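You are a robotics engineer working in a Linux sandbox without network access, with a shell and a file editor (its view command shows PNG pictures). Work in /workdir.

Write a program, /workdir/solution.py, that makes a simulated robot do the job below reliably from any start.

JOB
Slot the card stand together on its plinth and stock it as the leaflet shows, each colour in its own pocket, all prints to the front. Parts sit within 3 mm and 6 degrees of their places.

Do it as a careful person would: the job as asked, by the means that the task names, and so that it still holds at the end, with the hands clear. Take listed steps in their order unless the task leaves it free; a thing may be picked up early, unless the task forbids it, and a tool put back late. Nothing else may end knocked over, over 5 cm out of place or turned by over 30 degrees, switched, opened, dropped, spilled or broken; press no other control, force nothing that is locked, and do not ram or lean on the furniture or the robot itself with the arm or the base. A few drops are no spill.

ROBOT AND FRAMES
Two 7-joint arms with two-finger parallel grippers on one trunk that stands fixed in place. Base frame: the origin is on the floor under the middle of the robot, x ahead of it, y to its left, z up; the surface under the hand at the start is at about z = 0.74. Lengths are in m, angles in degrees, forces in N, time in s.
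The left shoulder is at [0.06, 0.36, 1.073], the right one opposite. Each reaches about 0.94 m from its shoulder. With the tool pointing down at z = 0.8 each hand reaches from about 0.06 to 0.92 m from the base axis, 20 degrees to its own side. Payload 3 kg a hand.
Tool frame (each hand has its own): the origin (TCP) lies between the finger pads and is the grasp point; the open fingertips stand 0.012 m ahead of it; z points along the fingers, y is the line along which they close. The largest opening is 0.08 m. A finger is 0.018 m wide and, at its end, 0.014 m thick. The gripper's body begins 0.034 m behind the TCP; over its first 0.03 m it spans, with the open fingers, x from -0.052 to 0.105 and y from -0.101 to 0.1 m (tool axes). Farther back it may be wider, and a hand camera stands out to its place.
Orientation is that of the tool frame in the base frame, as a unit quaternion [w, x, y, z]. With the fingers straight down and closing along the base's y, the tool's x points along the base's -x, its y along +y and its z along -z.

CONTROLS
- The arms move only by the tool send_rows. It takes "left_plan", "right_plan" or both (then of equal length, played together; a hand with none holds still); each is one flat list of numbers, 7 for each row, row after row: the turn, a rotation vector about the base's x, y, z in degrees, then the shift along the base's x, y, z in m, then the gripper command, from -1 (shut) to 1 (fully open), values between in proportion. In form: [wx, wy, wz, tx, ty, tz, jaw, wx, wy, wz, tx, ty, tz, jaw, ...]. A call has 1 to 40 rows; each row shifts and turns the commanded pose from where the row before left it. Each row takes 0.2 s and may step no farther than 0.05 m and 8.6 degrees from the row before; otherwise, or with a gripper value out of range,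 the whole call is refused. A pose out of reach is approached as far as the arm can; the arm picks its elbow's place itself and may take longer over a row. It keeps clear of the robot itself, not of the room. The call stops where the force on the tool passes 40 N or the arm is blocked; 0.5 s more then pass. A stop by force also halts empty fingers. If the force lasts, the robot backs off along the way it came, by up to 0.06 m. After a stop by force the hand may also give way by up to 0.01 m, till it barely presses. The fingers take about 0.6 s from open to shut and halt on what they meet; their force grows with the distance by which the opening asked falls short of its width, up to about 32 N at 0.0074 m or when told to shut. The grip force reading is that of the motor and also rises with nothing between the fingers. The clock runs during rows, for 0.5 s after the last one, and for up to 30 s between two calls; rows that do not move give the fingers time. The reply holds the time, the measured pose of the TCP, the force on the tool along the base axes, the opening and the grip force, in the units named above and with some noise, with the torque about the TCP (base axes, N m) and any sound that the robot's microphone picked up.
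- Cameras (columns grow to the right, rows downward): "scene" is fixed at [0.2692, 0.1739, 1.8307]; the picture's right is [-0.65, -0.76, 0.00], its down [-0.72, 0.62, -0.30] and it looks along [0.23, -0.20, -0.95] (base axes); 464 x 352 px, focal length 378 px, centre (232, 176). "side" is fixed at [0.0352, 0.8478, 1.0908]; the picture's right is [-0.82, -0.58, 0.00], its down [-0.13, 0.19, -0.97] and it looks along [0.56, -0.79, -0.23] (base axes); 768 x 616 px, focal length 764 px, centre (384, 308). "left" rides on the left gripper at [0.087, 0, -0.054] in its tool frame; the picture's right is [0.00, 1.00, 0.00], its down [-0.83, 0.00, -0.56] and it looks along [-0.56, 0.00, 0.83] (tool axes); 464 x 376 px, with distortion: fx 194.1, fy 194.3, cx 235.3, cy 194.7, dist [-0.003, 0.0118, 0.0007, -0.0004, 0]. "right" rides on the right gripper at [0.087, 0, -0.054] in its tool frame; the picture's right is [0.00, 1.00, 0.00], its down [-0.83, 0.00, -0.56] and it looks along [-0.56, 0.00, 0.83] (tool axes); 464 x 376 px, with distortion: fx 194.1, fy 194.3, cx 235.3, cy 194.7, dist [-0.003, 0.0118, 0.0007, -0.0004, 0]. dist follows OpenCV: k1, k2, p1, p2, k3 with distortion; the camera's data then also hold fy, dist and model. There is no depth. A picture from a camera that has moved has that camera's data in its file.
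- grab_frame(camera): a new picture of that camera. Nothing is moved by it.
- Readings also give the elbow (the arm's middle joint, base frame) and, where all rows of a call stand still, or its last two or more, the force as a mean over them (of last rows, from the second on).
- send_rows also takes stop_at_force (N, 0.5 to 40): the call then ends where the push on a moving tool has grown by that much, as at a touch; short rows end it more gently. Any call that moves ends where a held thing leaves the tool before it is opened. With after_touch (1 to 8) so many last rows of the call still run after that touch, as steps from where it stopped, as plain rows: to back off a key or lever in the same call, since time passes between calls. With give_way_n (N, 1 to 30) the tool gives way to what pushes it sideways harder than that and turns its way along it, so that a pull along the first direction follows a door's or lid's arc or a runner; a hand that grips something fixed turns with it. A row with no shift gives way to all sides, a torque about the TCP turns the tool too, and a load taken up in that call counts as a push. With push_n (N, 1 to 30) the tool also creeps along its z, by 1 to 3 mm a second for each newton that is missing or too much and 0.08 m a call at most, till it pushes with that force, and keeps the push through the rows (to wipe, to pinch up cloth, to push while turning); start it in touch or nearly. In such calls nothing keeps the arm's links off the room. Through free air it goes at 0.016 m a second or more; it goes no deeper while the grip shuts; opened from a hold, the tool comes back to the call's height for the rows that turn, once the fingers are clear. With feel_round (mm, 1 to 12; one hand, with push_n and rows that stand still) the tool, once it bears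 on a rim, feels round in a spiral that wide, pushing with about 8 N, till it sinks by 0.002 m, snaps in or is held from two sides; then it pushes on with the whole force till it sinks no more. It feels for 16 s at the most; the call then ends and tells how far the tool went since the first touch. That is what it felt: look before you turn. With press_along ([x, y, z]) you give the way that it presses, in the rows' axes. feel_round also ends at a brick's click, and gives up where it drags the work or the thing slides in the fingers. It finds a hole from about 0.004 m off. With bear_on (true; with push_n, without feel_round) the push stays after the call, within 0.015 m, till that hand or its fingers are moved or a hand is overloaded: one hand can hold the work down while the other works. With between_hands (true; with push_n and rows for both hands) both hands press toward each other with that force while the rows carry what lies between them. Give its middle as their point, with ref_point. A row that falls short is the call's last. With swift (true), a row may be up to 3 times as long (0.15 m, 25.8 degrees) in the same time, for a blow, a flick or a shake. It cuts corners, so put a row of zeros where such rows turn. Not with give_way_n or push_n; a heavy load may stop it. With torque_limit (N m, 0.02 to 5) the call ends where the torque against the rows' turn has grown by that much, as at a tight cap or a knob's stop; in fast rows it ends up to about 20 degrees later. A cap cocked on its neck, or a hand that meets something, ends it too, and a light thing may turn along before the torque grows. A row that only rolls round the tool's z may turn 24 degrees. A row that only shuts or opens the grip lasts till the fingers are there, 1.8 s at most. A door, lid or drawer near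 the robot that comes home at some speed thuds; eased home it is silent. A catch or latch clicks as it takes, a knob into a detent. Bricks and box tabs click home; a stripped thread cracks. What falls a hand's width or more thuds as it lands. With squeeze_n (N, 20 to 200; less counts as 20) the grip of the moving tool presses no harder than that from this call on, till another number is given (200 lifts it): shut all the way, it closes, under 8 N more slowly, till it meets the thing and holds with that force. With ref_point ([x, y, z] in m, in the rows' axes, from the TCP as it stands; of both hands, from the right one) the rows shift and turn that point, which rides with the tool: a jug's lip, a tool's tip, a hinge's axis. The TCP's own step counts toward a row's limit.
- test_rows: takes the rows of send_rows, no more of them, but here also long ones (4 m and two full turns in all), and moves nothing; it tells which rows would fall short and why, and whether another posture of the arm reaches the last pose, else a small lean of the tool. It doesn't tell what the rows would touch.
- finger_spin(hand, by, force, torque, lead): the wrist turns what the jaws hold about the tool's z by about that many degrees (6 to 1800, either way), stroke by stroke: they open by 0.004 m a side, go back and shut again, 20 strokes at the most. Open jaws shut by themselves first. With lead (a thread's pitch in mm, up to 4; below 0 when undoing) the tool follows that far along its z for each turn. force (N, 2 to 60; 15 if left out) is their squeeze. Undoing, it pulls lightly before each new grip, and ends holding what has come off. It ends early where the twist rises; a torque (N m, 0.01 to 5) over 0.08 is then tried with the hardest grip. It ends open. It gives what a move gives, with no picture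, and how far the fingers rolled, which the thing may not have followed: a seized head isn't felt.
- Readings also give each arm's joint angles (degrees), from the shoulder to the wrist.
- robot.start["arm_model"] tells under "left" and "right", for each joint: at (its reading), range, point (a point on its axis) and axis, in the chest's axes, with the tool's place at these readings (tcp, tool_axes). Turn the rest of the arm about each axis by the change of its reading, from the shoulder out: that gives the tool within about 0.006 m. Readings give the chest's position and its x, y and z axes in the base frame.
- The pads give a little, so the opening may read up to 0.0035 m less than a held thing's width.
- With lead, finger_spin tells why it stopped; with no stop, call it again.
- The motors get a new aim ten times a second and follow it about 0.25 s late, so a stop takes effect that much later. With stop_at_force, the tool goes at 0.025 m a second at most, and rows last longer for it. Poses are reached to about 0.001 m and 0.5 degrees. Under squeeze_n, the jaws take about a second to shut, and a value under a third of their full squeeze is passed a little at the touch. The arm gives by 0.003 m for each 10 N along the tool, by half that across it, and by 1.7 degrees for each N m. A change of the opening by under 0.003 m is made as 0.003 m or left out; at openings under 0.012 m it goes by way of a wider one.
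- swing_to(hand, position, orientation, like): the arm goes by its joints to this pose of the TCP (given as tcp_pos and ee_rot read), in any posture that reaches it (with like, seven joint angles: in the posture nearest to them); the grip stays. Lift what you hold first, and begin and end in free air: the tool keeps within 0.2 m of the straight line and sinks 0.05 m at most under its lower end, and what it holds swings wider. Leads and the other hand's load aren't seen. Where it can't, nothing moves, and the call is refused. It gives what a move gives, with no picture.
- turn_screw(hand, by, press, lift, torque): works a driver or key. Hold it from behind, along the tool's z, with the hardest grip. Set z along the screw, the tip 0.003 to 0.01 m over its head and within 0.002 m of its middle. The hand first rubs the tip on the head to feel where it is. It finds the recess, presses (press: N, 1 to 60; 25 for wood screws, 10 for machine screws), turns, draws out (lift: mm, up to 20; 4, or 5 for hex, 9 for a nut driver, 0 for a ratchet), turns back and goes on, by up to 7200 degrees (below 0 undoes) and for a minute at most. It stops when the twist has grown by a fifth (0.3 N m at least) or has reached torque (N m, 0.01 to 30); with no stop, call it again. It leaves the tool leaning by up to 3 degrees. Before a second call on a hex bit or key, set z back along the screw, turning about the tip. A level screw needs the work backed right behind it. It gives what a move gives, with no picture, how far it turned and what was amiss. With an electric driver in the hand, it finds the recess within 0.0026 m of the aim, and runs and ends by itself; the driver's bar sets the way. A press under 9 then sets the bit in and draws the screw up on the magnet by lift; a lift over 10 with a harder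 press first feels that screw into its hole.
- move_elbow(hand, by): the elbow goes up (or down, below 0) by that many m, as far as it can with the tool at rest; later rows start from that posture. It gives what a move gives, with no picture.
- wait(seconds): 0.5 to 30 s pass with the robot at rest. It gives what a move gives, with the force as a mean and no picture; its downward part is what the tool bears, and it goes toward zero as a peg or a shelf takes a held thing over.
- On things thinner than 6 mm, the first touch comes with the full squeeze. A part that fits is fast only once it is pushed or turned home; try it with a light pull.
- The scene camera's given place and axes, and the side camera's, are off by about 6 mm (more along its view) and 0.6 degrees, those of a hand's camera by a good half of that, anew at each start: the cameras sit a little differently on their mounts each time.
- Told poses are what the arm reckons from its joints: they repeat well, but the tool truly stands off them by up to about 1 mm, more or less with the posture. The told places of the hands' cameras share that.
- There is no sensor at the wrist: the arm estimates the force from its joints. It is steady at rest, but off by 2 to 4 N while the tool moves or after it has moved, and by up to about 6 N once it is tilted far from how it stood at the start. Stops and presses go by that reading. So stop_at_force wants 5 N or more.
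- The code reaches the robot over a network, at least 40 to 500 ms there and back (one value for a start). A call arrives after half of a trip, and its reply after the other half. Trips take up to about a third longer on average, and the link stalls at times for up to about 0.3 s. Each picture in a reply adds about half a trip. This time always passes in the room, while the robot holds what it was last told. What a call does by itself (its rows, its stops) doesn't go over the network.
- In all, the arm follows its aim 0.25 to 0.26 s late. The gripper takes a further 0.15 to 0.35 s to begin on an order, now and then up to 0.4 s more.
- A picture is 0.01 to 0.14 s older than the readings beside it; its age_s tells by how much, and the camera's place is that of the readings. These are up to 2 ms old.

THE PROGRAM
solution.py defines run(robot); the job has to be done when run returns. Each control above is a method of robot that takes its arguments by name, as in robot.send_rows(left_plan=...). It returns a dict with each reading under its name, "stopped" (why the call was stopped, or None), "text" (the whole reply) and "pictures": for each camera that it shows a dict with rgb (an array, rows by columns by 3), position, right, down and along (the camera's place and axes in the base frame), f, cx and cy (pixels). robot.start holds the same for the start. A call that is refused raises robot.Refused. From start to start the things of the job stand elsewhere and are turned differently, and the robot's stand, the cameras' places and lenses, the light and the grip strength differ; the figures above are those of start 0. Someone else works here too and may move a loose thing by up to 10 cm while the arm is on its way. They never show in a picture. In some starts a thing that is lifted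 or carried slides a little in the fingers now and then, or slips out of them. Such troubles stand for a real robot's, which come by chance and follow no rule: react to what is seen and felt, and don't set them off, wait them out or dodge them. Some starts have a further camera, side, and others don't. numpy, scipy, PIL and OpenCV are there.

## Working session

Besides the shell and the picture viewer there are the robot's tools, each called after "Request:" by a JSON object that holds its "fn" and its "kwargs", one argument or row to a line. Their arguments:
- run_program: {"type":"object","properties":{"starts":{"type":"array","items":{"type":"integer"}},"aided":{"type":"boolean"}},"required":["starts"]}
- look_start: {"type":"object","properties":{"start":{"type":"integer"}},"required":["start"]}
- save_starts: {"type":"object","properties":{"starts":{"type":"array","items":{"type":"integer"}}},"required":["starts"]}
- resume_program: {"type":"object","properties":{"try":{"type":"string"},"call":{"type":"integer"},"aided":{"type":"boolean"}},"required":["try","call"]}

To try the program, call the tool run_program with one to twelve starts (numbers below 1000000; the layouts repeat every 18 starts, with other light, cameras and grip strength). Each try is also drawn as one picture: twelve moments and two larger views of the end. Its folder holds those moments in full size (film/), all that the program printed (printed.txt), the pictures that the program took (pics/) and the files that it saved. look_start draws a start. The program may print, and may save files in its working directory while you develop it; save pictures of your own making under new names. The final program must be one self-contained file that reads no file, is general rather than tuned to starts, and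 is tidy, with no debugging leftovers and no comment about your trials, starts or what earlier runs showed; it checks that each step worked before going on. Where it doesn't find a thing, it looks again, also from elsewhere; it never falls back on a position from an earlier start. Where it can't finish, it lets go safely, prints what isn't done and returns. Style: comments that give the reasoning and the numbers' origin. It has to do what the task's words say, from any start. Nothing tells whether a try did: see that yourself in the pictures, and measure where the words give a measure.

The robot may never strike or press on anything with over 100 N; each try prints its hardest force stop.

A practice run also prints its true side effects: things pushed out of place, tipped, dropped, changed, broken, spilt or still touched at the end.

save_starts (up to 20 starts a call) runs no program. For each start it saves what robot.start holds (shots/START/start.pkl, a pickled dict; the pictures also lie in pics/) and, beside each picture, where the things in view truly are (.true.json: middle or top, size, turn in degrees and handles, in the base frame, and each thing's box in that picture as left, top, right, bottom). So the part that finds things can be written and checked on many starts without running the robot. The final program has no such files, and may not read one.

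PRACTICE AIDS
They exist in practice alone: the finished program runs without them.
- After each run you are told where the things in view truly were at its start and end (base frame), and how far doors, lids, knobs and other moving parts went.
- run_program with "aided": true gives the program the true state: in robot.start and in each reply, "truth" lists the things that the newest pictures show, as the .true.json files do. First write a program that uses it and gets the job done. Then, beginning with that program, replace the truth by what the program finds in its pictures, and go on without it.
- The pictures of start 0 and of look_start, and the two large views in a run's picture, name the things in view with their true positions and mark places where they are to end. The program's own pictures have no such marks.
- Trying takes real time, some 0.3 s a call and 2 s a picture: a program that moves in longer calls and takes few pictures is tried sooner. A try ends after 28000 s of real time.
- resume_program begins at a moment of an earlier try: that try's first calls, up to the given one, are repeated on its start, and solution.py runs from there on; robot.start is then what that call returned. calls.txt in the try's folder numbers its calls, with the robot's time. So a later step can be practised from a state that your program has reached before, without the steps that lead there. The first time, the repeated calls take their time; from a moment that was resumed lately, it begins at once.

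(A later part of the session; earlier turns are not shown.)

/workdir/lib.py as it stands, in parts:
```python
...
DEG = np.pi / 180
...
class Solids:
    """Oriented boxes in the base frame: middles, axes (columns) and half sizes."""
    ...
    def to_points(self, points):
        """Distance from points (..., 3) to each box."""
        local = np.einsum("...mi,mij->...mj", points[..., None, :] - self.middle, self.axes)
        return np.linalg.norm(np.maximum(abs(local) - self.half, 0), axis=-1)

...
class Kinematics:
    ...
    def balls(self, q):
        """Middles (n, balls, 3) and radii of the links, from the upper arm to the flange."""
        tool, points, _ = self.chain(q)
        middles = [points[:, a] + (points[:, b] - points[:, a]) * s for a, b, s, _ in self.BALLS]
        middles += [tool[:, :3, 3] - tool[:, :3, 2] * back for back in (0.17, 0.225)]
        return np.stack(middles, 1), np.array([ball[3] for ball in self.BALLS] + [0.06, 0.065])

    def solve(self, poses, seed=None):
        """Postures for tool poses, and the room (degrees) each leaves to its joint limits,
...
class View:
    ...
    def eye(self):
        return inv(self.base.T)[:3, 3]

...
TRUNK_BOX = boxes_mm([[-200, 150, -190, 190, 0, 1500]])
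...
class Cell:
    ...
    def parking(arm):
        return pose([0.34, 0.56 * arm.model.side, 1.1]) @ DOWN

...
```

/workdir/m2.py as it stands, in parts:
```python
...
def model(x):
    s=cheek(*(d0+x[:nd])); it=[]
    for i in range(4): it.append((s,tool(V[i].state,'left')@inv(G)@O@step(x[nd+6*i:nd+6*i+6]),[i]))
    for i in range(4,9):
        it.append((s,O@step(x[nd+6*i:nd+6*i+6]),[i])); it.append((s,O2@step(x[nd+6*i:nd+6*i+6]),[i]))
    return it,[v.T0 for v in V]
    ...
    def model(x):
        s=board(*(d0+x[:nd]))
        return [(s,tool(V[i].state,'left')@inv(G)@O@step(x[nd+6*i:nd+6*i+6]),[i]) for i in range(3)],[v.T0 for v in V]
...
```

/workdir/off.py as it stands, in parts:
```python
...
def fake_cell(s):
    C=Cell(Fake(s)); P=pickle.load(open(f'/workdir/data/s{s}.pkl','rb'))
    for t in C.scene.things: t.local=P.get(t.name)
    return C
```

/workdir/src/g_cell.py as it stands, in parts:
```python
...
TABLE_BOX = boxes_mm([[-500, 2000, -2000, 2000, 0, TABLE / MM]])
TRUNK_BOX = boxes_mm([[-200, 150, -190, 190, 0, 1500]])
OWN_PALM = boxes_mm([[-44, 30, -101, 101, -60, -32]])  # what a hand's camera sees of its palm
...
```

```bash
cd /workdir; cat devlib.py x4.py build.py offd.py off.py tools.py par.sh t.py; ls runs | tail -20
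```

```text
# dev only: appended to the program by build.py; logging, snapshots, resume
import sys; sys.path.insert(0,"/workdir")
import pickle, time, os, sys, traceback
np.set_printoptions(precision=2,suppress=True,linewidth=200)
LOG=open('log.txt','a')
def note(*a):
    print(f'[{Rb.n}]',*a,file=LOG,flush=True)
class Rb:
    n=0; truth=None
    def __init__(s,r): s.r=r; s.start=r.start; s.Refused=r.Refused; Rb.truth=r.start.get('truth')
    def __getattr__(s,k):
        if k.startswith('__'): raise AttributeError(k)
        f=getattr(s.r,k)
        def g(**kw):
            Rb.n+=1
            try: rp=f(**kw)
            except s.Refused as e: note('  REFUSED',k,e); raise
            Rb.truth=rp.get('truth',Rb.truth)
            if k!='grab_frame':
                h=kw.get('hand') or ('left' if 'left_plan' in kw else 'right')
                o={a:b for a,b in kw.items() if not a.endswith('_plan') and a not in('hand','position','orientation','like')}
                extra=[f'{a}:{b}' for a,b in rp.items() if not a.startswith(('left_','right_','chest')) and 'joints allow' not in a and a not in('time_s','text','pictures','truth','stopped')]
                note('  ',k[:5],h[0],len(kw.get(h+'_plan',[]))//7,o or '','t',rp['time_s'],np.round(np.array(rp[h+'_tcp_pos'])*1e3,1),'F',rp[h+'_ft_force'],'gap',round(rp[h+'_finger_gap']*1e3,1),(rp['stopped'] or '')[:150],*extra)
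            return rp
        return g
def ov(v,things,k=2,scene=None):
    im=cv2.resize(np.clip(v.rgb,0,255).astype(np.uint8),None,fx=k,fy=k,interpolation=cv2.INTER_CUBIC); S=solids_of(scene or things)
    for t in things:
        P,n=v.edge_samples(t,S,1.5)
        for u in v.project(put(t.T,P)):
            x,y=np.round((u+.5)*k-.5).astype(int); im[y,x:x+2]=(255,0,255)
    return im
def save_ov(tag,views,things,scene=None,k=2):
    cv2.imwrite(f'o{Rb.n:04d}_{tag}.jpg',np.hstack([ov(v,things,k,scene) for v in views])[...,::-1],[cv2.IMWRITE_JPEG_QUALITY,92])
def strip(job,f):
    r=job.robot; job.robot=None
    for a in job.arms: a.robot=None
    job.readings.pop('pictures',None)
    try: f()
    finally:
        job.robot=r
        for a in job.arms: a.robot=r
class Pk(pickle.Pickler):
    def persistent_id(s,o):
        if isinstance(o,Shape):
            return next((i for i,x in enumerate(SHAPES) if x is o),None)
        if isinstance(o,type) and globals().get(o.__name__) is o and o.__module__==__name__: return o.__name__
class Un(pickle.Unpickler):
    def persistent_load(s,i): return SHAPES[i] if isinstance(i,int) else globals()[i]
SHAPES=[PLINTH,CHEEK,SIGN,SHELF,PACK,RACK,TRAY,LEAFLET,*BOARDS]
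def snap(job,tag,extra=None):
    def f():
        with open(f's{Rb.n:04d}_{tag}.pkl','wb') as o: Pk(o).dump((job,extra))
    strip(job,f)
def unsnap(path,robot=None):
    job,extra=Un(open(path,'rb')).load(); job.robot=robot
    for a in job.arms: a.robot=robot
    Rb.n=int(os.path.basename(path)[1:5])
    return job,extra
_fit=fit
def fit(views,shown,free,scene,reaches=(4,3,2,1.5,1.5)):
    b={l:l.local for l in free}; r=_fit(views,shown,free,scene,reaches)
    note('    fit',len(views),' '.join(f'{t.name}:{s:.2f}/{int(c)}' for t,(s,c) in r.items()),'|',' '.join(f'{getattr(l,"name",type(l).__name__)}{np.round(to_twist(inv(b[l])@l.local)/np.r_[[MM]*3,[DEG]*3],2)}' for l in list(free)[:3]))
    return r
import copy as _copy
_View_init=View.__init__
def _vi(s,picture,mount,robot): _View_init(s,picture,mount,robot); s.picture=picture
View.__init__=_vi
def _vget(s): return {k:v for k,v in s.__dict__.items() if k not in('rgb','light')}
def _vset(s,d):
    m=Mount(); _View_init(s,d['picture'],m,d['robot']); s.__dict__.update(d)
View.__getstate__=_vget; View.__setstate__=_vset
def mm(T): return to_twist(T)/np.r_[[MM]*3,[DEG]*3]
def wrap(cls,name,before=None,after=None):
    f=getattr(cls,name)
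    def g(s,*a,**k):
        if before: before(s,*a,**k)
        try: r=f(s,*a,**k)
        except Trouble as e:
            if not getattr(e,'seen',0): e.seen=1; note('TROUBLE in',name,':',e)
            raise
        if after: after(s,r,*a,**k)
        return r
    setattr(cls,name,g)
def tag(t): return t.name.replace(' ','')
def _meas(s,V,t,arms):
    P=s.scene.plinth; L=inv(P.T)@t.T; g=min((x@turn('z',y) for x in seats() for y in (0,180)),key=lambda x:np.linalg.norm((x[:2,3]-L[:2,3]))*3+abs(x[2,3]-L[2,3])*.02+apart(x,L)[1]*.01)
    if getattr(s,'cur',None) is not None: g=min((s.cur@turn('z',y) for y in (0,180)),key=lambda x:apart(x,L)[1])
    note('   REL',t.name,mm(inv(s.cur if getattr(s,'cur',None) is not None else g)@L@inv(g)@(s.cur if getattr(s,'cur',None) is not None else g)),'eye',put(inv(P.T),V[-1].eye)*1e3)
    snap(s,'m_'+tag(t),V)
def _adv(s,t,seat): s.cur=seat; note('ADVANCE',t.name); snap(s,'adv_'+tag(t))
wrap(Hands,'measure',after=_meas)
wrap(Job,'advance',before=_adv)
wrap(Watch,'inspect',before=lambda s,t,a:note('  inspect',t.name,a.name),after=lambda s,V,t,a:snap(s,'i_'+tag(t),V))
wrap(Watch,'search',before=lambda s,t:note('  SEARCH',t.name))
wrap(Hands,'pick',before=lambda s,t,m,V:note('  pick',t.name,m.arm.name,'cost %.1f w %d open %d'%(m.cost,m.grasp.width,m.opening),'at',m.grasp.T[:3,3]*1e3,'dir',m.grasp.T[:3,2],'lean',(t.T@m.grasp.T)[:3,2]))
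wrap(Hands,'set_down',before=lambda s,t,m:note('  SETDOWN',t.name,m.goal[:3,3],m.goal[2,:3]))
wrap(Hands,'insert'); wrap(Hands,'heights',after=lambda s,r,*a:note('  heights',r))
wrap(Scene,'_writing',after=lambda s,r,p,V,z:note('    writing',p.name,z,round(r,2)))
def run(robot):
    robot=Rb(robot); J=Job(robot); t0=time.time()
    try:
        V=J.survey(); snap(J,'survey',V)
        for t,seat in J.steps():
            if not J.install(t,seat): print('NOT',t.name); break
        for a in J.arms: J.park(a)
    except Exception as e: note(traceback.format_exc()); print('EXC',repr(e)[:100])
    note('END',time.time()-t0)
import sys,glob
src='\n\n\n'.join(open(f).read().strip('\n') for f in sorted(glob.glob('/workdir/src/[a-z]_*.py')))+'\n'
open('/workdir/lib.py','w').write(src)
dev=open('/workdir/devlib.py').read()
open('/workdir/libdev.py','w').write(src+dev.replace("open('log.txt','a')","sys.stdout"))
if len(sys.argv)>1: src+='\n\n'+dev+open(sys.argv[1]).read()
open('/workdir/solution.py','w').write(src)
import libdev as L
from libdev import *
from tools import *
import glob
def pic(run,n):
    f=sorted(glob.glob(f'/workdir/runs/{run}/pics/{n:03d}_*.json'))[0]; p=json.load(open(f)); p['rgb']=np.array(Image.open(f[:-4]+'png').convert('RGB')); p['hand']=f.split('_')[-1][:-5]; return p
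from lib import *
from tools import *
np.set_printoptions(precision=2,suppress=True,linewidth=170)
def tool_of(st,h):
    w,x,y,z=st[h+'_ee_rot']; return pose(st[h+'_tcp_pos'],Rotation.from_quat([x,y,z,w]).as_matrix())
HAND_MASK=boxes_mm([[-44,30,-101,101,-60,-32]])
def views(s):
    L,T,M=pickle.load(open(f'/workdir/data/c{s}.pkl','rb')); mounts={h:Mount() for h in HANDS}; V=[]
    for h,p,st in L:
        g=finger_boxes(80)+np.array([-2,2])*MM
        v=View(p,mounts[h],Solids([(np.r_[g,HAND_MASK],tool_of(st,h))])); v.hand=h; V.append(v)
    return V,mounts,T
def true_things(T):
    out=[];pk=iter(['pink','yellow','blue','red','green']); b=iter(range(4))
    for t in T:
        n=t['name']; P=pose(t['centre'])@turn('z',t['yaw'])
        if 'plinth' in n: th=Thing('plinth',PLINTH,'wood')
        elif 'sign' in n: th=Thing('sign',SIGN,'dark')
        elif 'board' in n: i=next(b); th=Thing(f'board{i}',BOARDS[i],'teal' if i in(0,3) else 'white')
        elif 'cheek' in n: th=Thing('cheek',CHEEK,'wood'); P=P@turn('z',-90)
        elif 'shelf' in n: th=Thing('shelf',SHELF,'wood')
        else: c=next(pk); th=Thing(c,PACK,c)
        th.local=P@pose(-th.shape.middle); th.tilt=t['tilt']; out.append(th)
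    return out
def draw(v,things,k=2,scene=None):
    im=cv2.resize(np.clip(v.rgb,0,255).astype(np.uint8),None,fx=k,fy=k,interpolation=cv2.INTER_CUBIC); S=solids_of(scene or things)
    for t in things:
        P,n=v.edge_samples(t,S,1.5)
        for u in v.project(put(t.T,P)):
            x,y=np.round((u+.5)*k-.5).astype(int); im[y,x]=(255,0,255); im[y,x+1]=(255,0,255)
            if k>2: im[y+1,x:x+2]=(255,0,255)
    return im
def calibrated(s):
    V,m,T=views(s); c=pickle.load(open(f'/workdir/data/m{s}.pkl','rb'))
    for h in m: m[h].local=c[h]
    return V,m,T
def at(v,P,img=None):
    u=v.project(P).astype(np.float32); ok=(u>3).all(1)&(u<np.array(v.size)-4).all(1)
    return cv2.remap(v.rgb if img is None else img,u[None],None,cv2.INTER_LINEAR)[0],ok
def ortho(v,T,xr,yr,k,plane='xy'):
    x,y=np.meshgrid(np.arange(xr[0],xr[1],1/k),np.arange(yr[1],yr[0],-1/k))
    P=np.stack([x,y,0*x] if plane=='xy' else [x,0*x,y],-1)/1000
    return np.clip(cv2.remap(v.rgb,v.project(put(T,P)).astype(np.float32),None,cv2.INTER_CUBIC),0,255).astype(np.uint8)
from core0 import grid
PAL=np.array([(255,130,200),(255,0,0),(255,255,0),(0,255,0),(0,0,255),(150,0,255),(230,170,80),(255,230,170),(100,50,20),(0,100,60),(0,220,220),(255,255,255),(0,0,0),(128,128,128),(60,60,90),(200,255,200)],np.uint8)
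class Fake:
    class Refused(Exception): pass
    def __init__(s,n): s.start=load(n)
def fake_cell(s):
    C=Cell(Fake(s)); P=pickle.load(open(f'/workdir/data/s{s}.pkl','rb'))
    for t in C.scene.things: t.local=P.get(t.name)
    return C
import pickle, json, numpy as np, cv2
from PIL import Image
def load(s): return pickle.load(open(f'/workdir/shots/{s}/start.pkl','rb'))
def truth(s,c='scene'): return json.load(open(f'/workdir/shots/{s}/pics/000_{c}.true.json'))['things']
def crop(src,dst,box=None,k=3):
    im=Image.open(src) if isinstance(src,str) else Image.fromarray(src)
    if box: im=im.crop(box)
    im=im.resize((int(im.width*k),int(im.height*k)),Image.LANCZOS); im.save(dst)
def sheet(ims,dst,cols=3,k=1):
    ims=[np.array(Image.open(i).convert('RGB')) if isinstance(i,str) else i for i in ims]
    ims=[cv2.resize(i,None,fx=k,fy=k,interpolation=cv2.INTER_CUBIC if k>1 else cv2.INTER_AREA) if k!=1 else i for i in ims]
    h=max(i.shape[0] for i in ims); w=max(i.shape[1] for i in ims)
    rows=(len(ims)+cols-1)//cols
    o=np.zeros((rows*h,cols*w,3),np.uint8)
    for n,i in enumerate(ims):
        r,c=divmod(n,cols); o[r*h:r*h+i.shape[0],c*w:c*w+i.shape[1]]=i
    Image.fromarray(o).save(dst)
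export OMP_NUM_THREADS=1 OPENBLAS_NUM_THREADS=1; python3 $1 'range(0,9)' > v/o1.txt 2>&1 & python3 $1 'range(9,18)' > v/o2.txt 2>&1; wait; cat v/o1.txt v/o2.txt
from off import *
import time,sys
for s in eval(sys.argv[1]):
    C=fake_cell(s); S=C.scene; t0=time.time(); o=[s]
    for p in S.packs:
        if abs(p.T[2,2])>.9 and p.T[2,2]<0: p.local=p.local@turn('y',180)
    parts=S.cheeks+S.boards+sorted(S.shelves,key=lambda t:t.T[0,3])+[S.sign]+[S.packs[i] for i in (0,2,4,1,3,5)]
    for t,seat in zip(parts,seats()):
        G=S.plinth.T@seat
        M=sorted([m for arm in C.arms for m in moves(arm,t,t.T,[G]+([G@turn('z',180)] if t in S.boards+S.shelves else []),C.obstacles(t))[:1]],key=lambda m:m.cost)
        if M:
            m=M[0]; T=m.goal@m.grasp.T; o+=['%s:%s%.1f/%d/%d'%(t.name[:2],m.arm.name[0].upper(),m.cost,np.degrees(np.arccos(-T[2,2])),t.shape.high[2]*1e3-m.grasp.T[2,3]*1e3+.01)]
        else: o+=[t.name[:2]+':--']
        t.local=G
    print(*o,round(time.time()-t0,1))
008_start5
008_start6
008_start7
008_start8
008_start9
009_start10
009_start11
009_start12
009_start13
009_start14
009_start15
009_start16
009_start17
010_start0
010_start2
011_start0
012_start5
013_start5
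014_start0
014_start6
```

```bash
cd /workdir; python build.py; cat > t2.py <<'E'
from off import *
C=fake_cell(0)
for arm in C.arms:
    q,r=arm.model.solve(C.parking(arm)); print(q/DEG,r)
    for qq in (arm.joints,q[0]):
        b,rad=arm.model.balls(qq); S=Solids([(TRUNK_BOX,np.eye(4))])
        print(b[0]*1e3,(S.to_points(b).min(2)-rad)*1e3)
E
python t2.py; cat runs/014_start0/log.txt
```

```text
[[-35.54 -38.31   0.   150.     0.    68.32 -35.54]] [24.]
[[  48.77  362.85 1230.7 ]
 [  43.16  364.28 1309.5 ]
 [  37.55  365.71 1388.3 ]
 [ 115.47  339.19 1394.31]
 [ 199.04  311.03 1351.15]
 [ 265.9   288.5  1316.61]
 [ 332.76  265.97 1282.08]
 [ 399.62  243.44 1247.55]
 [ 449.76  226.54 1221.65]
 [ 533.18  198.59 1184.58]
 [ 533.18  198.57 1239.58]] [[ 97.85  99.28 100.71  64.19  50.59  72.1  117.92 175.27 221.98 323.28 318.28]]
[[ -19.73  303.07 1197.09]
 [ -59.6   274.6  1259.08]
 [ -99.47  246.14 1321.07]
 [ -46.78  283.8  1372.23]
 [  32.02  340.08 1355.94]
 [  95.05  385.1  1342.9 ]
 [ 158.08  430.12 1329.87]
 [ 221.12  475.14 1316.83]
 [ 268.39  508.9  1307.06]
 [ 340.    560.   1270.  ]
 [ 340.    560.   1325.  ]] [[ 38.07   9.6  -18.86   8.8   70.08 115.1  160.25 213.87 260.17 355.93 350.93]]
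[[-35.54 -38.32  -0.   150.     0.    68.31 -35.54]] [24.]
[[  57.83 -360.15 1231.1 ]
 [  56.74 -360.22 1310.1 ]
 [  55.65 -360.29 1389.1 ]
 [ 137.86 -353.97 1390.19]
 [ 225.03 -347.24 1345.51]
 [ 294.76 -341.87 1309.77]
 [ 364.49 -336.49 1274.03]
 [ 434.23 -331.11 1238.29]
 [ 486.53 -327.08 1211.48]
 [ 574.21 -320.34 1174.27]
 [ 574.31 -320.32 1229.27]] [[ 95.15  95.22  95.29  78.97  94.23 129.81 179.75 237.33 283.38 383.78 378.88]]
[[ -19.72 -303.06 1197.08]
 [ -59.58 -274.6  1259.08]
 [ -99.44 -246.13 1321.07]
 [ -46.77 -283.76 1372.15]
 [  32.02 -340.02 1355.87]
 [  95.06 -385.03 1342.85]
 [ 158.09 -430.05 1329.83]
 [ 221.13 -475.06 1316.8 ]
 [ 268.4  -508.82 1307.04]
 [ 340.   -560.   1270.  ]
 [ 340.   -560.   1325.  ]] [[ 38.06   9.6  -18.87   8.76  70.02 115.03 160.18 213.8  260.1  355.93 350.93]]
[1]    send_ l 1  t 1.4 [ 532.9  198.2 1039.4] F [0.7, 0.2, -1.1] gap 80.1 
[2]    swing l 0  t 2.8 [ 449.8  360.1 1100. ] F [-0.2, -0.4, -0.5] gap 80.1 
[2] Traceback (most recent call last):
  File "solution.py", line 1730, in run
    V=J.survey(); snap(J,'survey',V)
  File "solution.py", line 1311, in survey
    views = self.sweep()
  File "solution.py", line 1282, in sweep
    self.park(self.other(arm))
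    ~~~~~~~~~^^^^^^^^^^^^^^^^^
  File "solution.py", line 1115, in park
    self.travel(arm, self.parking(arm))
    ~~~~~~~~~~~^^^^^^^^^^^^^^^^^^^^^^^^
  File "solution.py", line 1095, in travel
    raise Trouble(f"no free way for the {arm.name} hand")
<run_path>.Trouble: no free way for the left hand

[2] END 1.9882075786590576
```

View /workdir/start0/pics/000_side.png

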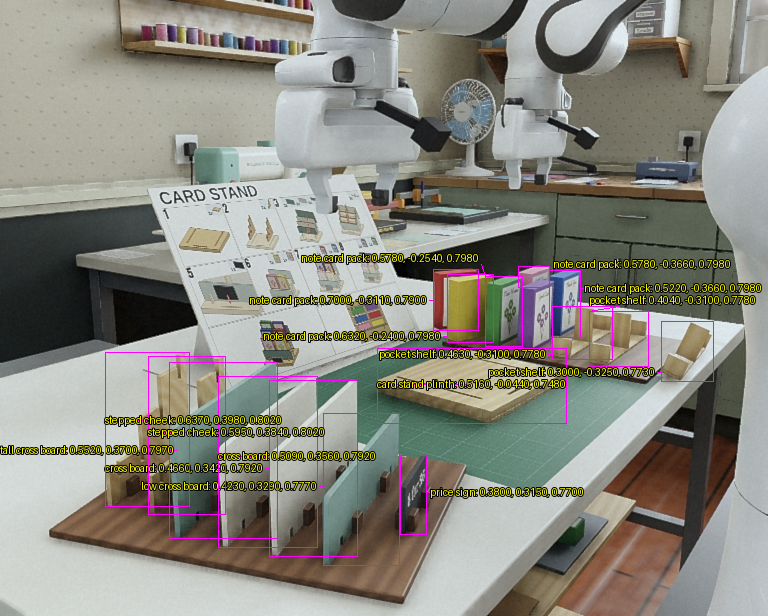

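```bash
cd /workdir; sed -i 's/TRUNK_BOX = boxes_mm(\[\[-200, 150, -190, 190, 0, 1500\]\])/TRUNK_BOX = boxes_mm([[-100, 150, -170, 170, 0, 1150]])/' src/g_cell.py; grep -n TRUNK_BOX src/*.py; python build.py x4.py
```

```text
src/g_cell.py:4:TRUNK_BOX = boxes_mm([[-100, 150, -170, 170, 0, 1150]])
src/g_cell.py:57:        return Solids([(TABLE_BOX, shift(z=self.unseen)), (TRUNK_BOX, np.eye(4))]
```

Request:
{"fn": "run_program", "kwargs": {
  "starts": [0]
}}

```text
start 0: the program ran to its end; ended at 290 s after 211 calls; force stops 0; side effects: none; picture: runs/015_start0/film.png
truly, at the start (base frame, m): card stand plinth middle [0.516, -0.044, 0.748], turned -94.0 degrees; price sign middle [0.38, 0.315, 0.77], turned -72.0 degrees; low cross board middle [0.423, 0.329, 0.777], turned -72.0 degrees; cross board middle [0.466, 0.342, 0.792], turned -72.0 degrees; cross board middle [0.509, 0.356, 0.792], turned -72.0 degrees; tall cross board middle [0.552, 0.37, 0.797], turned -72.0 degrees; stepped cheek middle [0.595, 0.384, 0.802], turned -72.0 degrees; stepped cheek middle [0.637, 0.398, 0.802], turned -72.0 degrees; pocket shelf middle [0.3, -0.325, 0.773], turned -87.0 degrees; pocket shelf middle [0.404, -0.31, 0.778], turned -90.0 degrees; pocket shelf middle [0.463, -0.31, 0.778], turned -90.0 degrees; note card pack middle [0.578, -0.366, 0.798], turned -90.0 degrees; note card pack middle [0.632, -0.24, 0.798], turned 72.0 degrees; note card pack middle [0.522, -0.366, 0.798], turned -90.0 degrees; note card pack middle [0.7, -0.311, 0.79], turned -121.0 degrees; note card pack middle [0.578, -0.254, 0.798], turned -90.0 degrees
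truly, at the end (base frame, m): card stand plinth middle [0.516, -0.044, 0.748], turned -94.0 degrees; price sign middle [0.381, 0.315, 0.77], turned -72.0 degrees; low cross board middle [0.474, -0.041, 0.787], turned -94.0 degrees; cross board middle [0.509, -0.043, 0.802], turned -94.0 degrees; cross board middle [0.545, -0.046, 0.832], turned -94.0 degrees; tall cross board middle [0.55, 0.369, 0.813], turned -72.0 degrees; stepped cheek middle [0.523, -0.114, 0.799], turned -4.0 degrees; stepped cheek middle [0.532, 0.025, 0.799], turned -4.0 degrees; pocket shelf middle [0.3, -0.325, 0.773], turned -87.0 degrees; pocket shelf middle [0.404, -0.31, 0.778], turned -90.0 degrees; pocket shelf middle [0.463, -0.31, 0.778], turned -90.0 degrees; note card pack middle [0.578, -0.366, 0.798], turned -90.0 degrees; note card pack middle [0.632, -0.24, 0.798], turned 72.0 degrees; note card pack middle [0.522, -0.366, 0.798], turned -90.0 degrees; note card pack middle [0.7, -0.311, 0.79], turned -121.0 degrees; note card pack middle [0.578, -0.254, 0.798], turned -90.0 degrees
EXC Trouble('the left arm was stopped on its way (stopped in row 1 (left hand): the held thing left the
```

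```bash
cd /workdir; grep -n "" runs/015_start0/log.txt | sed -n '/ADVANCE cheek 1/,/ADVANCE cheek 2/p' | cut -c1-260; echo ....; grep -n "" runs/015_start0/log.txt | sed -n '/ADVANCE board 4/,$p' | cut -c1-300
```

```text
59:[46] ADVANCE cheek 1
60:[46]   inspect cheek 1 left
61:[47]    swing l 0  t 85.6 [598.6 364.  924.8] F [0.6, -0.2, -0.3] gap 80.1 
62:[48]     fit 1 rack:0.55/95 price sign:0.76/38 board 1:0.87/90 board 2:0.99/123 board 3:0.97/145 board 4:0.95/150 cheek 1:0.95/92 cheek 2:0.98/111 | rack[-0.31  0.28  0.61 -0.07 -0.01  0.12]
63:[48]     fit 1 cheek 1:0.98/92 | cheek 1[ 0.05 -0.08 -0.03  0.05 -0.1  -0.06]
64:[48]     fit 1 shelf 1:0.00/0 | shelf 1[ 0.  0.  0.  0.  0. -0.]
65:[48]     fit 1 shelf 2:0.00/0 | shelf 2[ 0.  0.  0. -0.  0.  0.]
66:[48]     fit 1 shelf 3:0.00/0 | shelf 3[ 0.  0.  0.  0. -0. -0.]
67:[48]     fit 1 pink pack:0.00/0 | pink pack[ 0.  0.  0.  0. -0. -0.]
68:[48]     fit 1 red pack:0.00/0 | red pack[-0.  0.  0. -0. -0. -0.]
69:[48]     fit 1 yellow pack:0.00/0 | yellow pack[-0.  0.  0. -0.  0.  0.]
70:[48]     fit 1 green pack:0.00/0 | green pack[ 0.  0.  0. -0.  0.  0.]
71:[48]     fit 1 blue pack:0.00/0 | blue pack[ 0.  0.  0.  0. -0.  0.]
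72:[48]     fit 1 purple pack:0.00/0 | purple pack[-0.  0.  0.  0. -0.  0.]
73:[48]   pick cheek 1 left cost 0.9 w 5 open 15 at [ 0.  36.  85.4] dir [ 0.  0. -1.] lean [-0. -0. -1.]
74:[49]    swing l 0  t 87.1 [605.3 350.9 888.6] F [0.4, 1.4, -0.4] gap 80.1 
75:[50]     fit 1 cheek 1:1.00/122 | cheek 1[-0.12  0.16 -0.07 -0.04  0.03 -0.06]
76:[50]     fit 2 cheek 1:0.99/214 | cheek 1[ 0.09 -0.03 -0.07  0.05 -0.05  0.  ]
77:[51]    send_ l 1  t 88.9 [605.3 351.2 888.8] F [0.5, 1.4, -0.4] gap 15.2 
78:[52]    send_ l 1  t 89.7 [605.7 350.8 873.7] F [0.5, 0.3, -1.0] gap 15.2 
79:[53]    send_ l 9 {'stop_at_force': 9} t 92.0 [605.4 350.6 833.6] F [1.8, 1.2, -0.8] gap 15.2 
80:[54]    send_ l 1 {'squeeze_n': 200} t 93.2 [605.4 350.6 833.7] F [1.8, 1.3, -0.7] gap 5.1 
81:[55]    send_ l 5  t 94.9 [605.3 350.9 873.7] F [0.8, -0.5, -0.9] gap 5.1 
82:[55]   heights (np.int64(18), np.int64(11))
83:[56]    swing r 0  t 98.8 [ 339.6 -560.3 1099.4] F [-0.8, 1.9, -0.8] gap 80.1 
84:[57]    send_ l 4  t 100.3 [ 604.6  350.9 1003.4] F [1.7, 0.3, -1.9] gap 5.1 
85:[58]    swing l 0  t 103.7 [ 557.7 -117.6  863.4] F [-0.5, 0.6, -1.1] gap 5.1 
86:[59]    swing r 0  t 107.0 [ 422.1 -293.2  893.6] F [1.4, -0.6, -0.3] gap 80.1 
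87:[61]     fit 2 plinth:1.00/397 cheek 1:0.89/237 | plinth[-1.32 -0.09 -0.19 -0.    0.01 -0.06] cheek 1[-0.45 -0.05  0.05 -0.2   0.    0.01] Link[ 0.29  1.39 -0.16  0.02 -0.02 -0.08]
88:[61]    REL cheek 1 [ 1.09 -0.33 32.93 -0.36 -0.16 -0.28] eye [255.25 -80.93 239.45]
89:[62]    send_ l 1  t 108.1 [ 556.7 -115.9  849.1] F [1.1, 0.8, -1.3] gap 5.1 
90:[63]    send_ l 1 {'stop_at_force': 6} t 108.9 [ 556.7 -116.   844.4] F [1.5, 1.3, -0.7] gap 5.1 
91:[65]     fit 2 plinth:0.98/386 cheek 1:0.93/224 | plinth[ 0.1  -0.   -0.09 -0.    0.    0.04] cheek 1[0.13 0.3  0.   0.38 0.03 0.04] Link[ 0.31  1.17 -0.35  0.   -0.02 -0.06]
92:[65]    REL cheek 1 [ 0.03 -1.43 13.93  0.02 -0.13 -0.27] eye [255.3  -81.06 239.49]
93:[66]    send_ l 2  t 110.3 [ 557.8 -115.8  842.7] F [1.6, 0.6, -0.6] gap 5.1 
94:[67]    send_ l 8 {'stop_at_force': 6} t 112.7 [ 558.1 -116.4  830.9] F [1.4, 0.5, 0.7] gap 5.1 stopped in row 8 (left hand): the force on the tool changed by as much as was asked; the commanded pose now lies on the row's line, as far along as th stopped in
95:[68]    send_ l 1  t 113.7 [ 558.1 -116.5  830.9] F [1.5, 0.3, 0.4] gap 15.0 
96:[69]    send_ l 4  t 115.0 [ 558.  -116.2  885.9] F [0.4, 0.4, -1.0] gap 15.0 
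97:[71]     fit 2 plinth:0.99/381 cheek 1:0.90/197 | plinth[ 0.26 -0.22 -0.04  0.01  0.01 -0.08] cheek 1[-0.38  0.57 -0.78  0.3   0.15  0.06] Link[ 0.15  1.   -0.14  0.04  0.01 -0.1 ]
98:[71]    REL cheek 1 [ 0.07  0.58 -0.36  0.33  0.01 -0.21] eye [255.38 -80.53 239.74]
99:[71] ADVANCE cheek 2
....
288:[200] ADVANCE board 4
289:[200]   inspect board 4 left
290:[201]    swing l 0  t 277.6 [532.9 369.8 932.5] F [0.3, 1.5, -0.3] gap 15.0 
291:[202]    send_ l 1  t 279.7 [532.1 370.5 932.4] F [0.1, 0.8, -0.4] gap 80.1 
292:[203]     fit 1 rack:0.87/121 price sign:0.00/0 board 4:0.94/141 | rack[-1.04 -0.21 -0.01  0.09 -0.    0.08]
293:[203]     fit 1 board 4:0.99/139 | board 4[-0.19  0.42 -0.09  0.24  0.12  0.05]
294:[203]     fit 1 shelf 1:0.00/0 | shelf 1[ 0.  0.  0.  0.  0. -0.]
295:[203]     fit 1 shelf 2:0.00/0 | shelf 2[ 0.  0.  0. -0.  0.  0.]
296:[203]     fit 1 shelf 3:0.00/0 | shelf 3[ 0.  0.  0.  0. -0. -0.]
297:[203]     fit 1 pink pack:0.00/0 | pink pack[ 0.  0.  0.  0. -0. -0.]
298:[203]     fit 1 red pack:1.00/14 | red pack[-0.2   0.05 -0.26  0.18  0.18 -0.04]
299:[203]     fit 1 yellow pack:0.00/0 | yellow pack[-0.  0.  0. -0.  0.  0.]
300:[203]     fit 1 green pack:0.00/0 | green pack[ 0.  0.  0. -0.  0.  0.]
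301:[203]     fit 1 blue pack:0.00/0 | blue pack[ 0.  0.  0.  0. -0.  0.]
302:[203]     fit 1 purple pack:0.00/0 | purple pack[-0.  0.  0.  0. -0.  0.]
303:[203]   pick board 4 left cost 0.7 w 5 open 23 at [ 0.   0.  88.3] dir [ 0.  0. -1.] lean [ 0.  0. -1.]
304:[204]    swing l 0  t 281.8 [550.8 370.2 891.8] F [0.4, 0.3, -0.2] gap 80.1 
305:[205]     fit 1 board 4:1.00/119 | board 4[ 0.    0.64 -0.01 -0.06  0.03 -0.06]
306:[205]     fit 2 board 4:1.00/265 | board 4[-0.21  0.14 -0.7   0.1  -0.16 -0.02]
307:[206]    send_ l 1  t 283.6 [550.6 370.1 891.9] F [0.3, 0.4, -0.2] gap 23.1 
308:[207]    send_ l 1  t 284.3 [550.5 370.6 876.2] F [-1.0, 0.1, 0.3] gap 23.1 
309:[208]    send_ l 9 {'stop_at_force': 9} t 286.7 [551.3 370.6 836.3] F [0.2, 0.1, -0.9] gap 23.1 
310:[209]    send_ l 1 {'squeeze_n': 200} t 287.9 [551.3 370.6 836.4] F [-0.4, 0.5, 0.6] gap 5.1 
311:[210]    send_ l 5  t 289.5 [551.3 370.1 876.1] F [0.6, 0.0, -1.5] gap 5.1 
312:[210]   heights (np.int64(42), np.int64(25))
313:[211]    send_ l 1  t 290.5 [551.3 370.9 901.6] F [-0.1, 1.1, -1.7] gap 0.0 stopped in row 1 (left hand): the held thing left the tool; the commanded pose is now the measured one stopped in row 1 (left hand):the held thing left the tool; the commanded pose is now the measured one
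314:[211] TROUBLE in insert : the left arm was stopped on its way (stopped in row 1 (left hand): the held thing left the tool; the commanded pose is now the measured one)
315:[211] Traceback (most recent call last):
316:  File "solution.py", line 1732, in run
317:    if not J.install(t,seat): print('NOT',t.name); break
318:           ~~~~~~~~~^^^^^^^^
319:  File "solution.py", line 1619, in install
320:    self.advance(thing, seat)
321:    ~~~~~~~~~~~~^^^^^^^^^^^^^
322:  File "solution.py", line 1705, in g
323:    try: r=f(s,*a,**k)
324:           ~^^^^^^^^^^
325:  File "solution.py", line 1609, in advance
326:    goal = self.insert(moved, move)
327:  File "solution.py", line 1705, in g
328:    try: r=f(s,*a,**k)
329:           ~^^^^^^^^^^
330:  File "solution.py", line 1473, in insert
331:    self.travel(arm, tool(clear + 15))
332:    ~~~~~~~~~~~^^^^^^^^^^^^^^^^^^^^^^^
333:  File "solution.py", line 1100, in travel
334:    raise Trouble(f"the {arm.name} arm was stopped on its way ({why})")
335:<run_path>.Trouble: the left arm was stopped on its way (stopped in row 1 (left hand): the held thing left the tool; the commanded pose is now the measured one)
336:
337:[211] END 307.362673997879
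```

View /workdir/runs/015_start0/film.png

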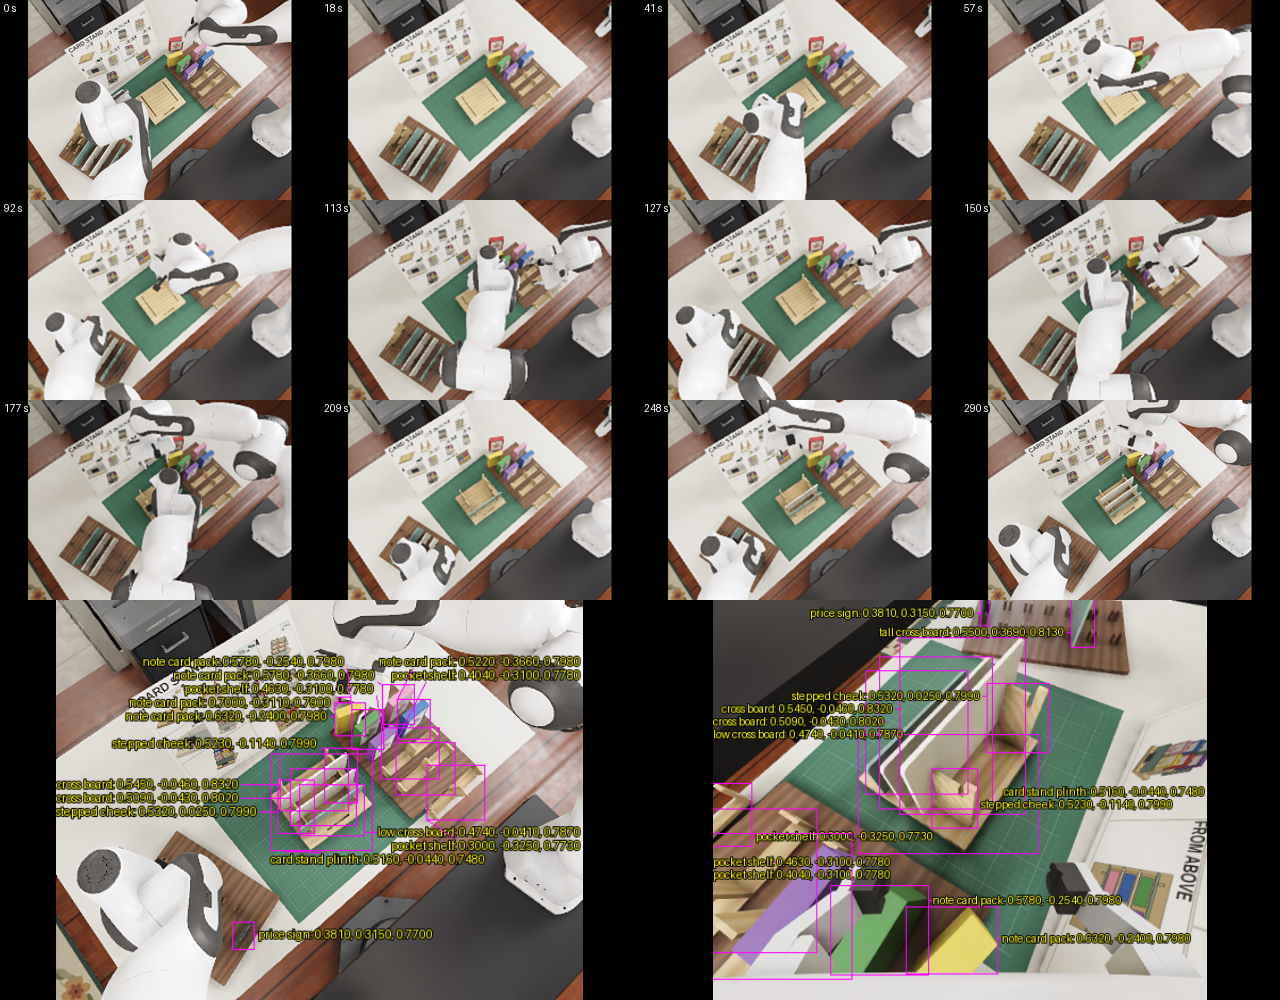

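```bash
cd /workdir
grep -E "REL|TROUBLE|ADVANCE|stop_at_force': 6" runs/015_start0/log.txt | cut -c1-150; cat runs/015_start0/calls.txt | tail -3; ls runs/015_start0 runs/015_start0/film | head -80; du -sh runs/015_start0; df -h /workdir | tail -1
```

```text
[46] ADVANCE cheek 1
[61]    REL cheek 1 [ 1.09 -0.33 32.93 -0.36 -0.16 -0.28] eye [255.25 -80.93 239.45]
[63]    send_ l 1 {'stop_at_force': 6} t 108.9 [ 556.7 -116.   844.4] F [1.5, 1.3, -0.7] gap 5.1 
[65]    REL cheek 1 [ 0.03 -1.43 13.93  0.02 -0.13 -0.27] eye [255.3  -81.06 239.49]
[67]    send_ l 8 {'stop_at_force': 6} t 112.7 [ 558.1 -116.4  830.9] F [1.4, 0.5, 0.7] gap 5.1 stopped in row 8 (left hand): the force on the tool ch
[71]    REL cheek 1 [ 0.07  0.58 -0.36  0.33  0.01 -0.21] eye [255.38 -80.53 239.74]
[71] ADVANCE cheek 2
[87]    REL cheek 2 [-0.9   0.65 32.76  0.36 -0.04 -0.04] eye [135.01 -10.97 240.86]
[89]    send_ l 1 {'stop_at_force': 6} t 138.9 [565.1  23.3 845.2] F [1.7, -0.2, -0.1] gap 5.1 
[91]    REL cheek 2 [ 0.26 -1.17 14.82  0.39 -0.    0.03] eye [135.73 -11.57 240.75]
[93]    send_ l 9 {'stop_at_force': 6} t 141.8 [567.1  23.2 840.3] F [0.8, 0.9, -0.6] gap 5.1 stopped in row 5 (left hand): the force on the tool chan
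[95]    REL cheek 2 [ 0.28  0.3   9.41  0.01 -0.08  0.05] eye [136.31 -11.58 240.36]
[98]    REL cheek 2 [ 0.13  0.07 15.76  0.08  0.01  0.05] eye [135.8  -11.57 240.74]
[100]    send_ l 9 {'stop_at_force': 6} t 147.3 [567.4  23.1 830.4] F [0.7, 0.2, 0.9] gap 5.1 stopped in row 9 (left hand): the force on the tool chan
[104]    REL cheek 2 [ 0.12  0.32 -0.23 -0.   -0.17  0.01] eye [135.8  -11.51 240.57]
[104] ADVANCE board 1
[125]    REL board 1 [ 0.56 -0.48 45.29 -0.13  0.12  0.34] eye [ 52.64  91.51 257.48]
[127]    send_ l 1 {'stop_at_force': 6} t 180.3 [472.5 -40.2 846.9] F [-0.5, -0.2, -1.6] gap 4.2 
[129]    REL board 1 [ 0.22 -0.91 28.15  0.27 -0.27 -0.04] eye [ 52.61  91.48 257.61]
[131]    send_ l 15 {'stop_at_force': 6} t 185.8 [473.8 -40.7 817.6] F [-0.1, 0.6, 0.4] gap 4.2 stopped in row 15 (left hand): the force on the tool c
[135]    REL board 1 [ 1.3   0.61 -1.8   0.14 -1.05  0.01] eye [ 52.5   91.44 257.76]
[135] ADVANCE board 2
[158]    REL board 2 [ 0.15 -0.13 75.52 -0.05  0.1   0.27] eye [ 78.84 241.21 267.87]
[160]    send_ l 7 {'stop_at_force': 6} t 223.7 [508.  -42.  863.4] F [0.0, 0.4, -1.2] gap 5.1 
[162]    REL board 2 [-0.12 -1.56 27.45 -0.08  0.16  0.24] eye [ 79.42 241.04 267.95]
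[164]    send_ l 15 {'stop_at_force': 6} t 228.8 [509.6 -42.3 835.4] F [0.9, 0.5, 3.0] gap 5.1 
[168]    REL board 2 [ 0.28  0.73 -0.4   0.37  0.2   0.23] eye [ 79.61 240.75 268.21]
[168] ADVANCE board 3
[190]    REL board 3 [ 0.03  0.28 75.63  0.13  0.29  0.11] eye [142.16 113.91 250.23]
[192]    send_ l 7 {'stop_at_force': 6} t 265.8 [544.3 -44.3 894. ] F [1.0, 0.0, -0.7] gap 5.1 
[194]    REL board 3 [ 0.27 -1.38 28.07 -0.15 -0.15  0.13] eye [142.5  113.93 250.62]
[196]    send_ l 15 {'stop_at_force': 6} t 270.9 [545.8 -44.9 865.8] F [0.8, 0.3, 3.7] gap 5.1 
[200]    REL board 3 [ 0.4   0.17 -0.21  0.32  0.07  0.13] eye [142.67 113.93 250.89]
[200] ADVANCE board 4
[211] TROUBLE in insert : the left arm was stopped on its way (stopped in row 1 (left hand): the held thing left the tool; the commanded pose is now t
209 287.9 s send_rows
210 289.5 s send_rows
211 290.5 s send_rows
runs/015_start0:
calls.txt
film
film.png
log.txt
pics
printed.txt
s0046_adv_cheek1.pkl
s0046_survey.pkl
s0048_i_cheek1.pkl
s0061_m_cheek1.pkl
s0065_m_cheek1.pkl
s0071_adv_cheek2.pkl
s0071_m_cheek1.pkl
s0074_i_cheek2.pkl
s0087_m_cheek2.pkl
s0091_m_cheek2.pkl
s0095_m_cheek2.pkl
s0098_m_cheek2.pkl
s0104_adv_board1.pkl
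s0104_m_cheek2.pkl
s0108_i_board1.pkl
s0125_m_board1.pkl
s0129_m_board1.pkl
s0135_adv_board2.pkl
s0135_m_board1.pkl
s0142_i_board2.pkl
s0158_m_board2.pkl
s0162_m_board2.pkl
s0168_adv_board3.pkl
s0168_m_board2.pkl
s0173_i_board3.pkl
s0190_m_board3.pkl
s0194_m_board3.pkl
s0200_adv_board4.pkl
s0200_m_board3.pkl
s0203_i_board4.pkl
solution.py

runs/015_start0/film:
00_0s.png
01_18s.png
02_41s.png
03_57s.png
04_92s.png
05_113s.png
06_127s.png
07_150s.png
08_177s.png
09_209s.png
10_248s.png
11_290s.png
65M	runs/015_start0
/dev/vda        252G  2.4G   79G   3% /
```

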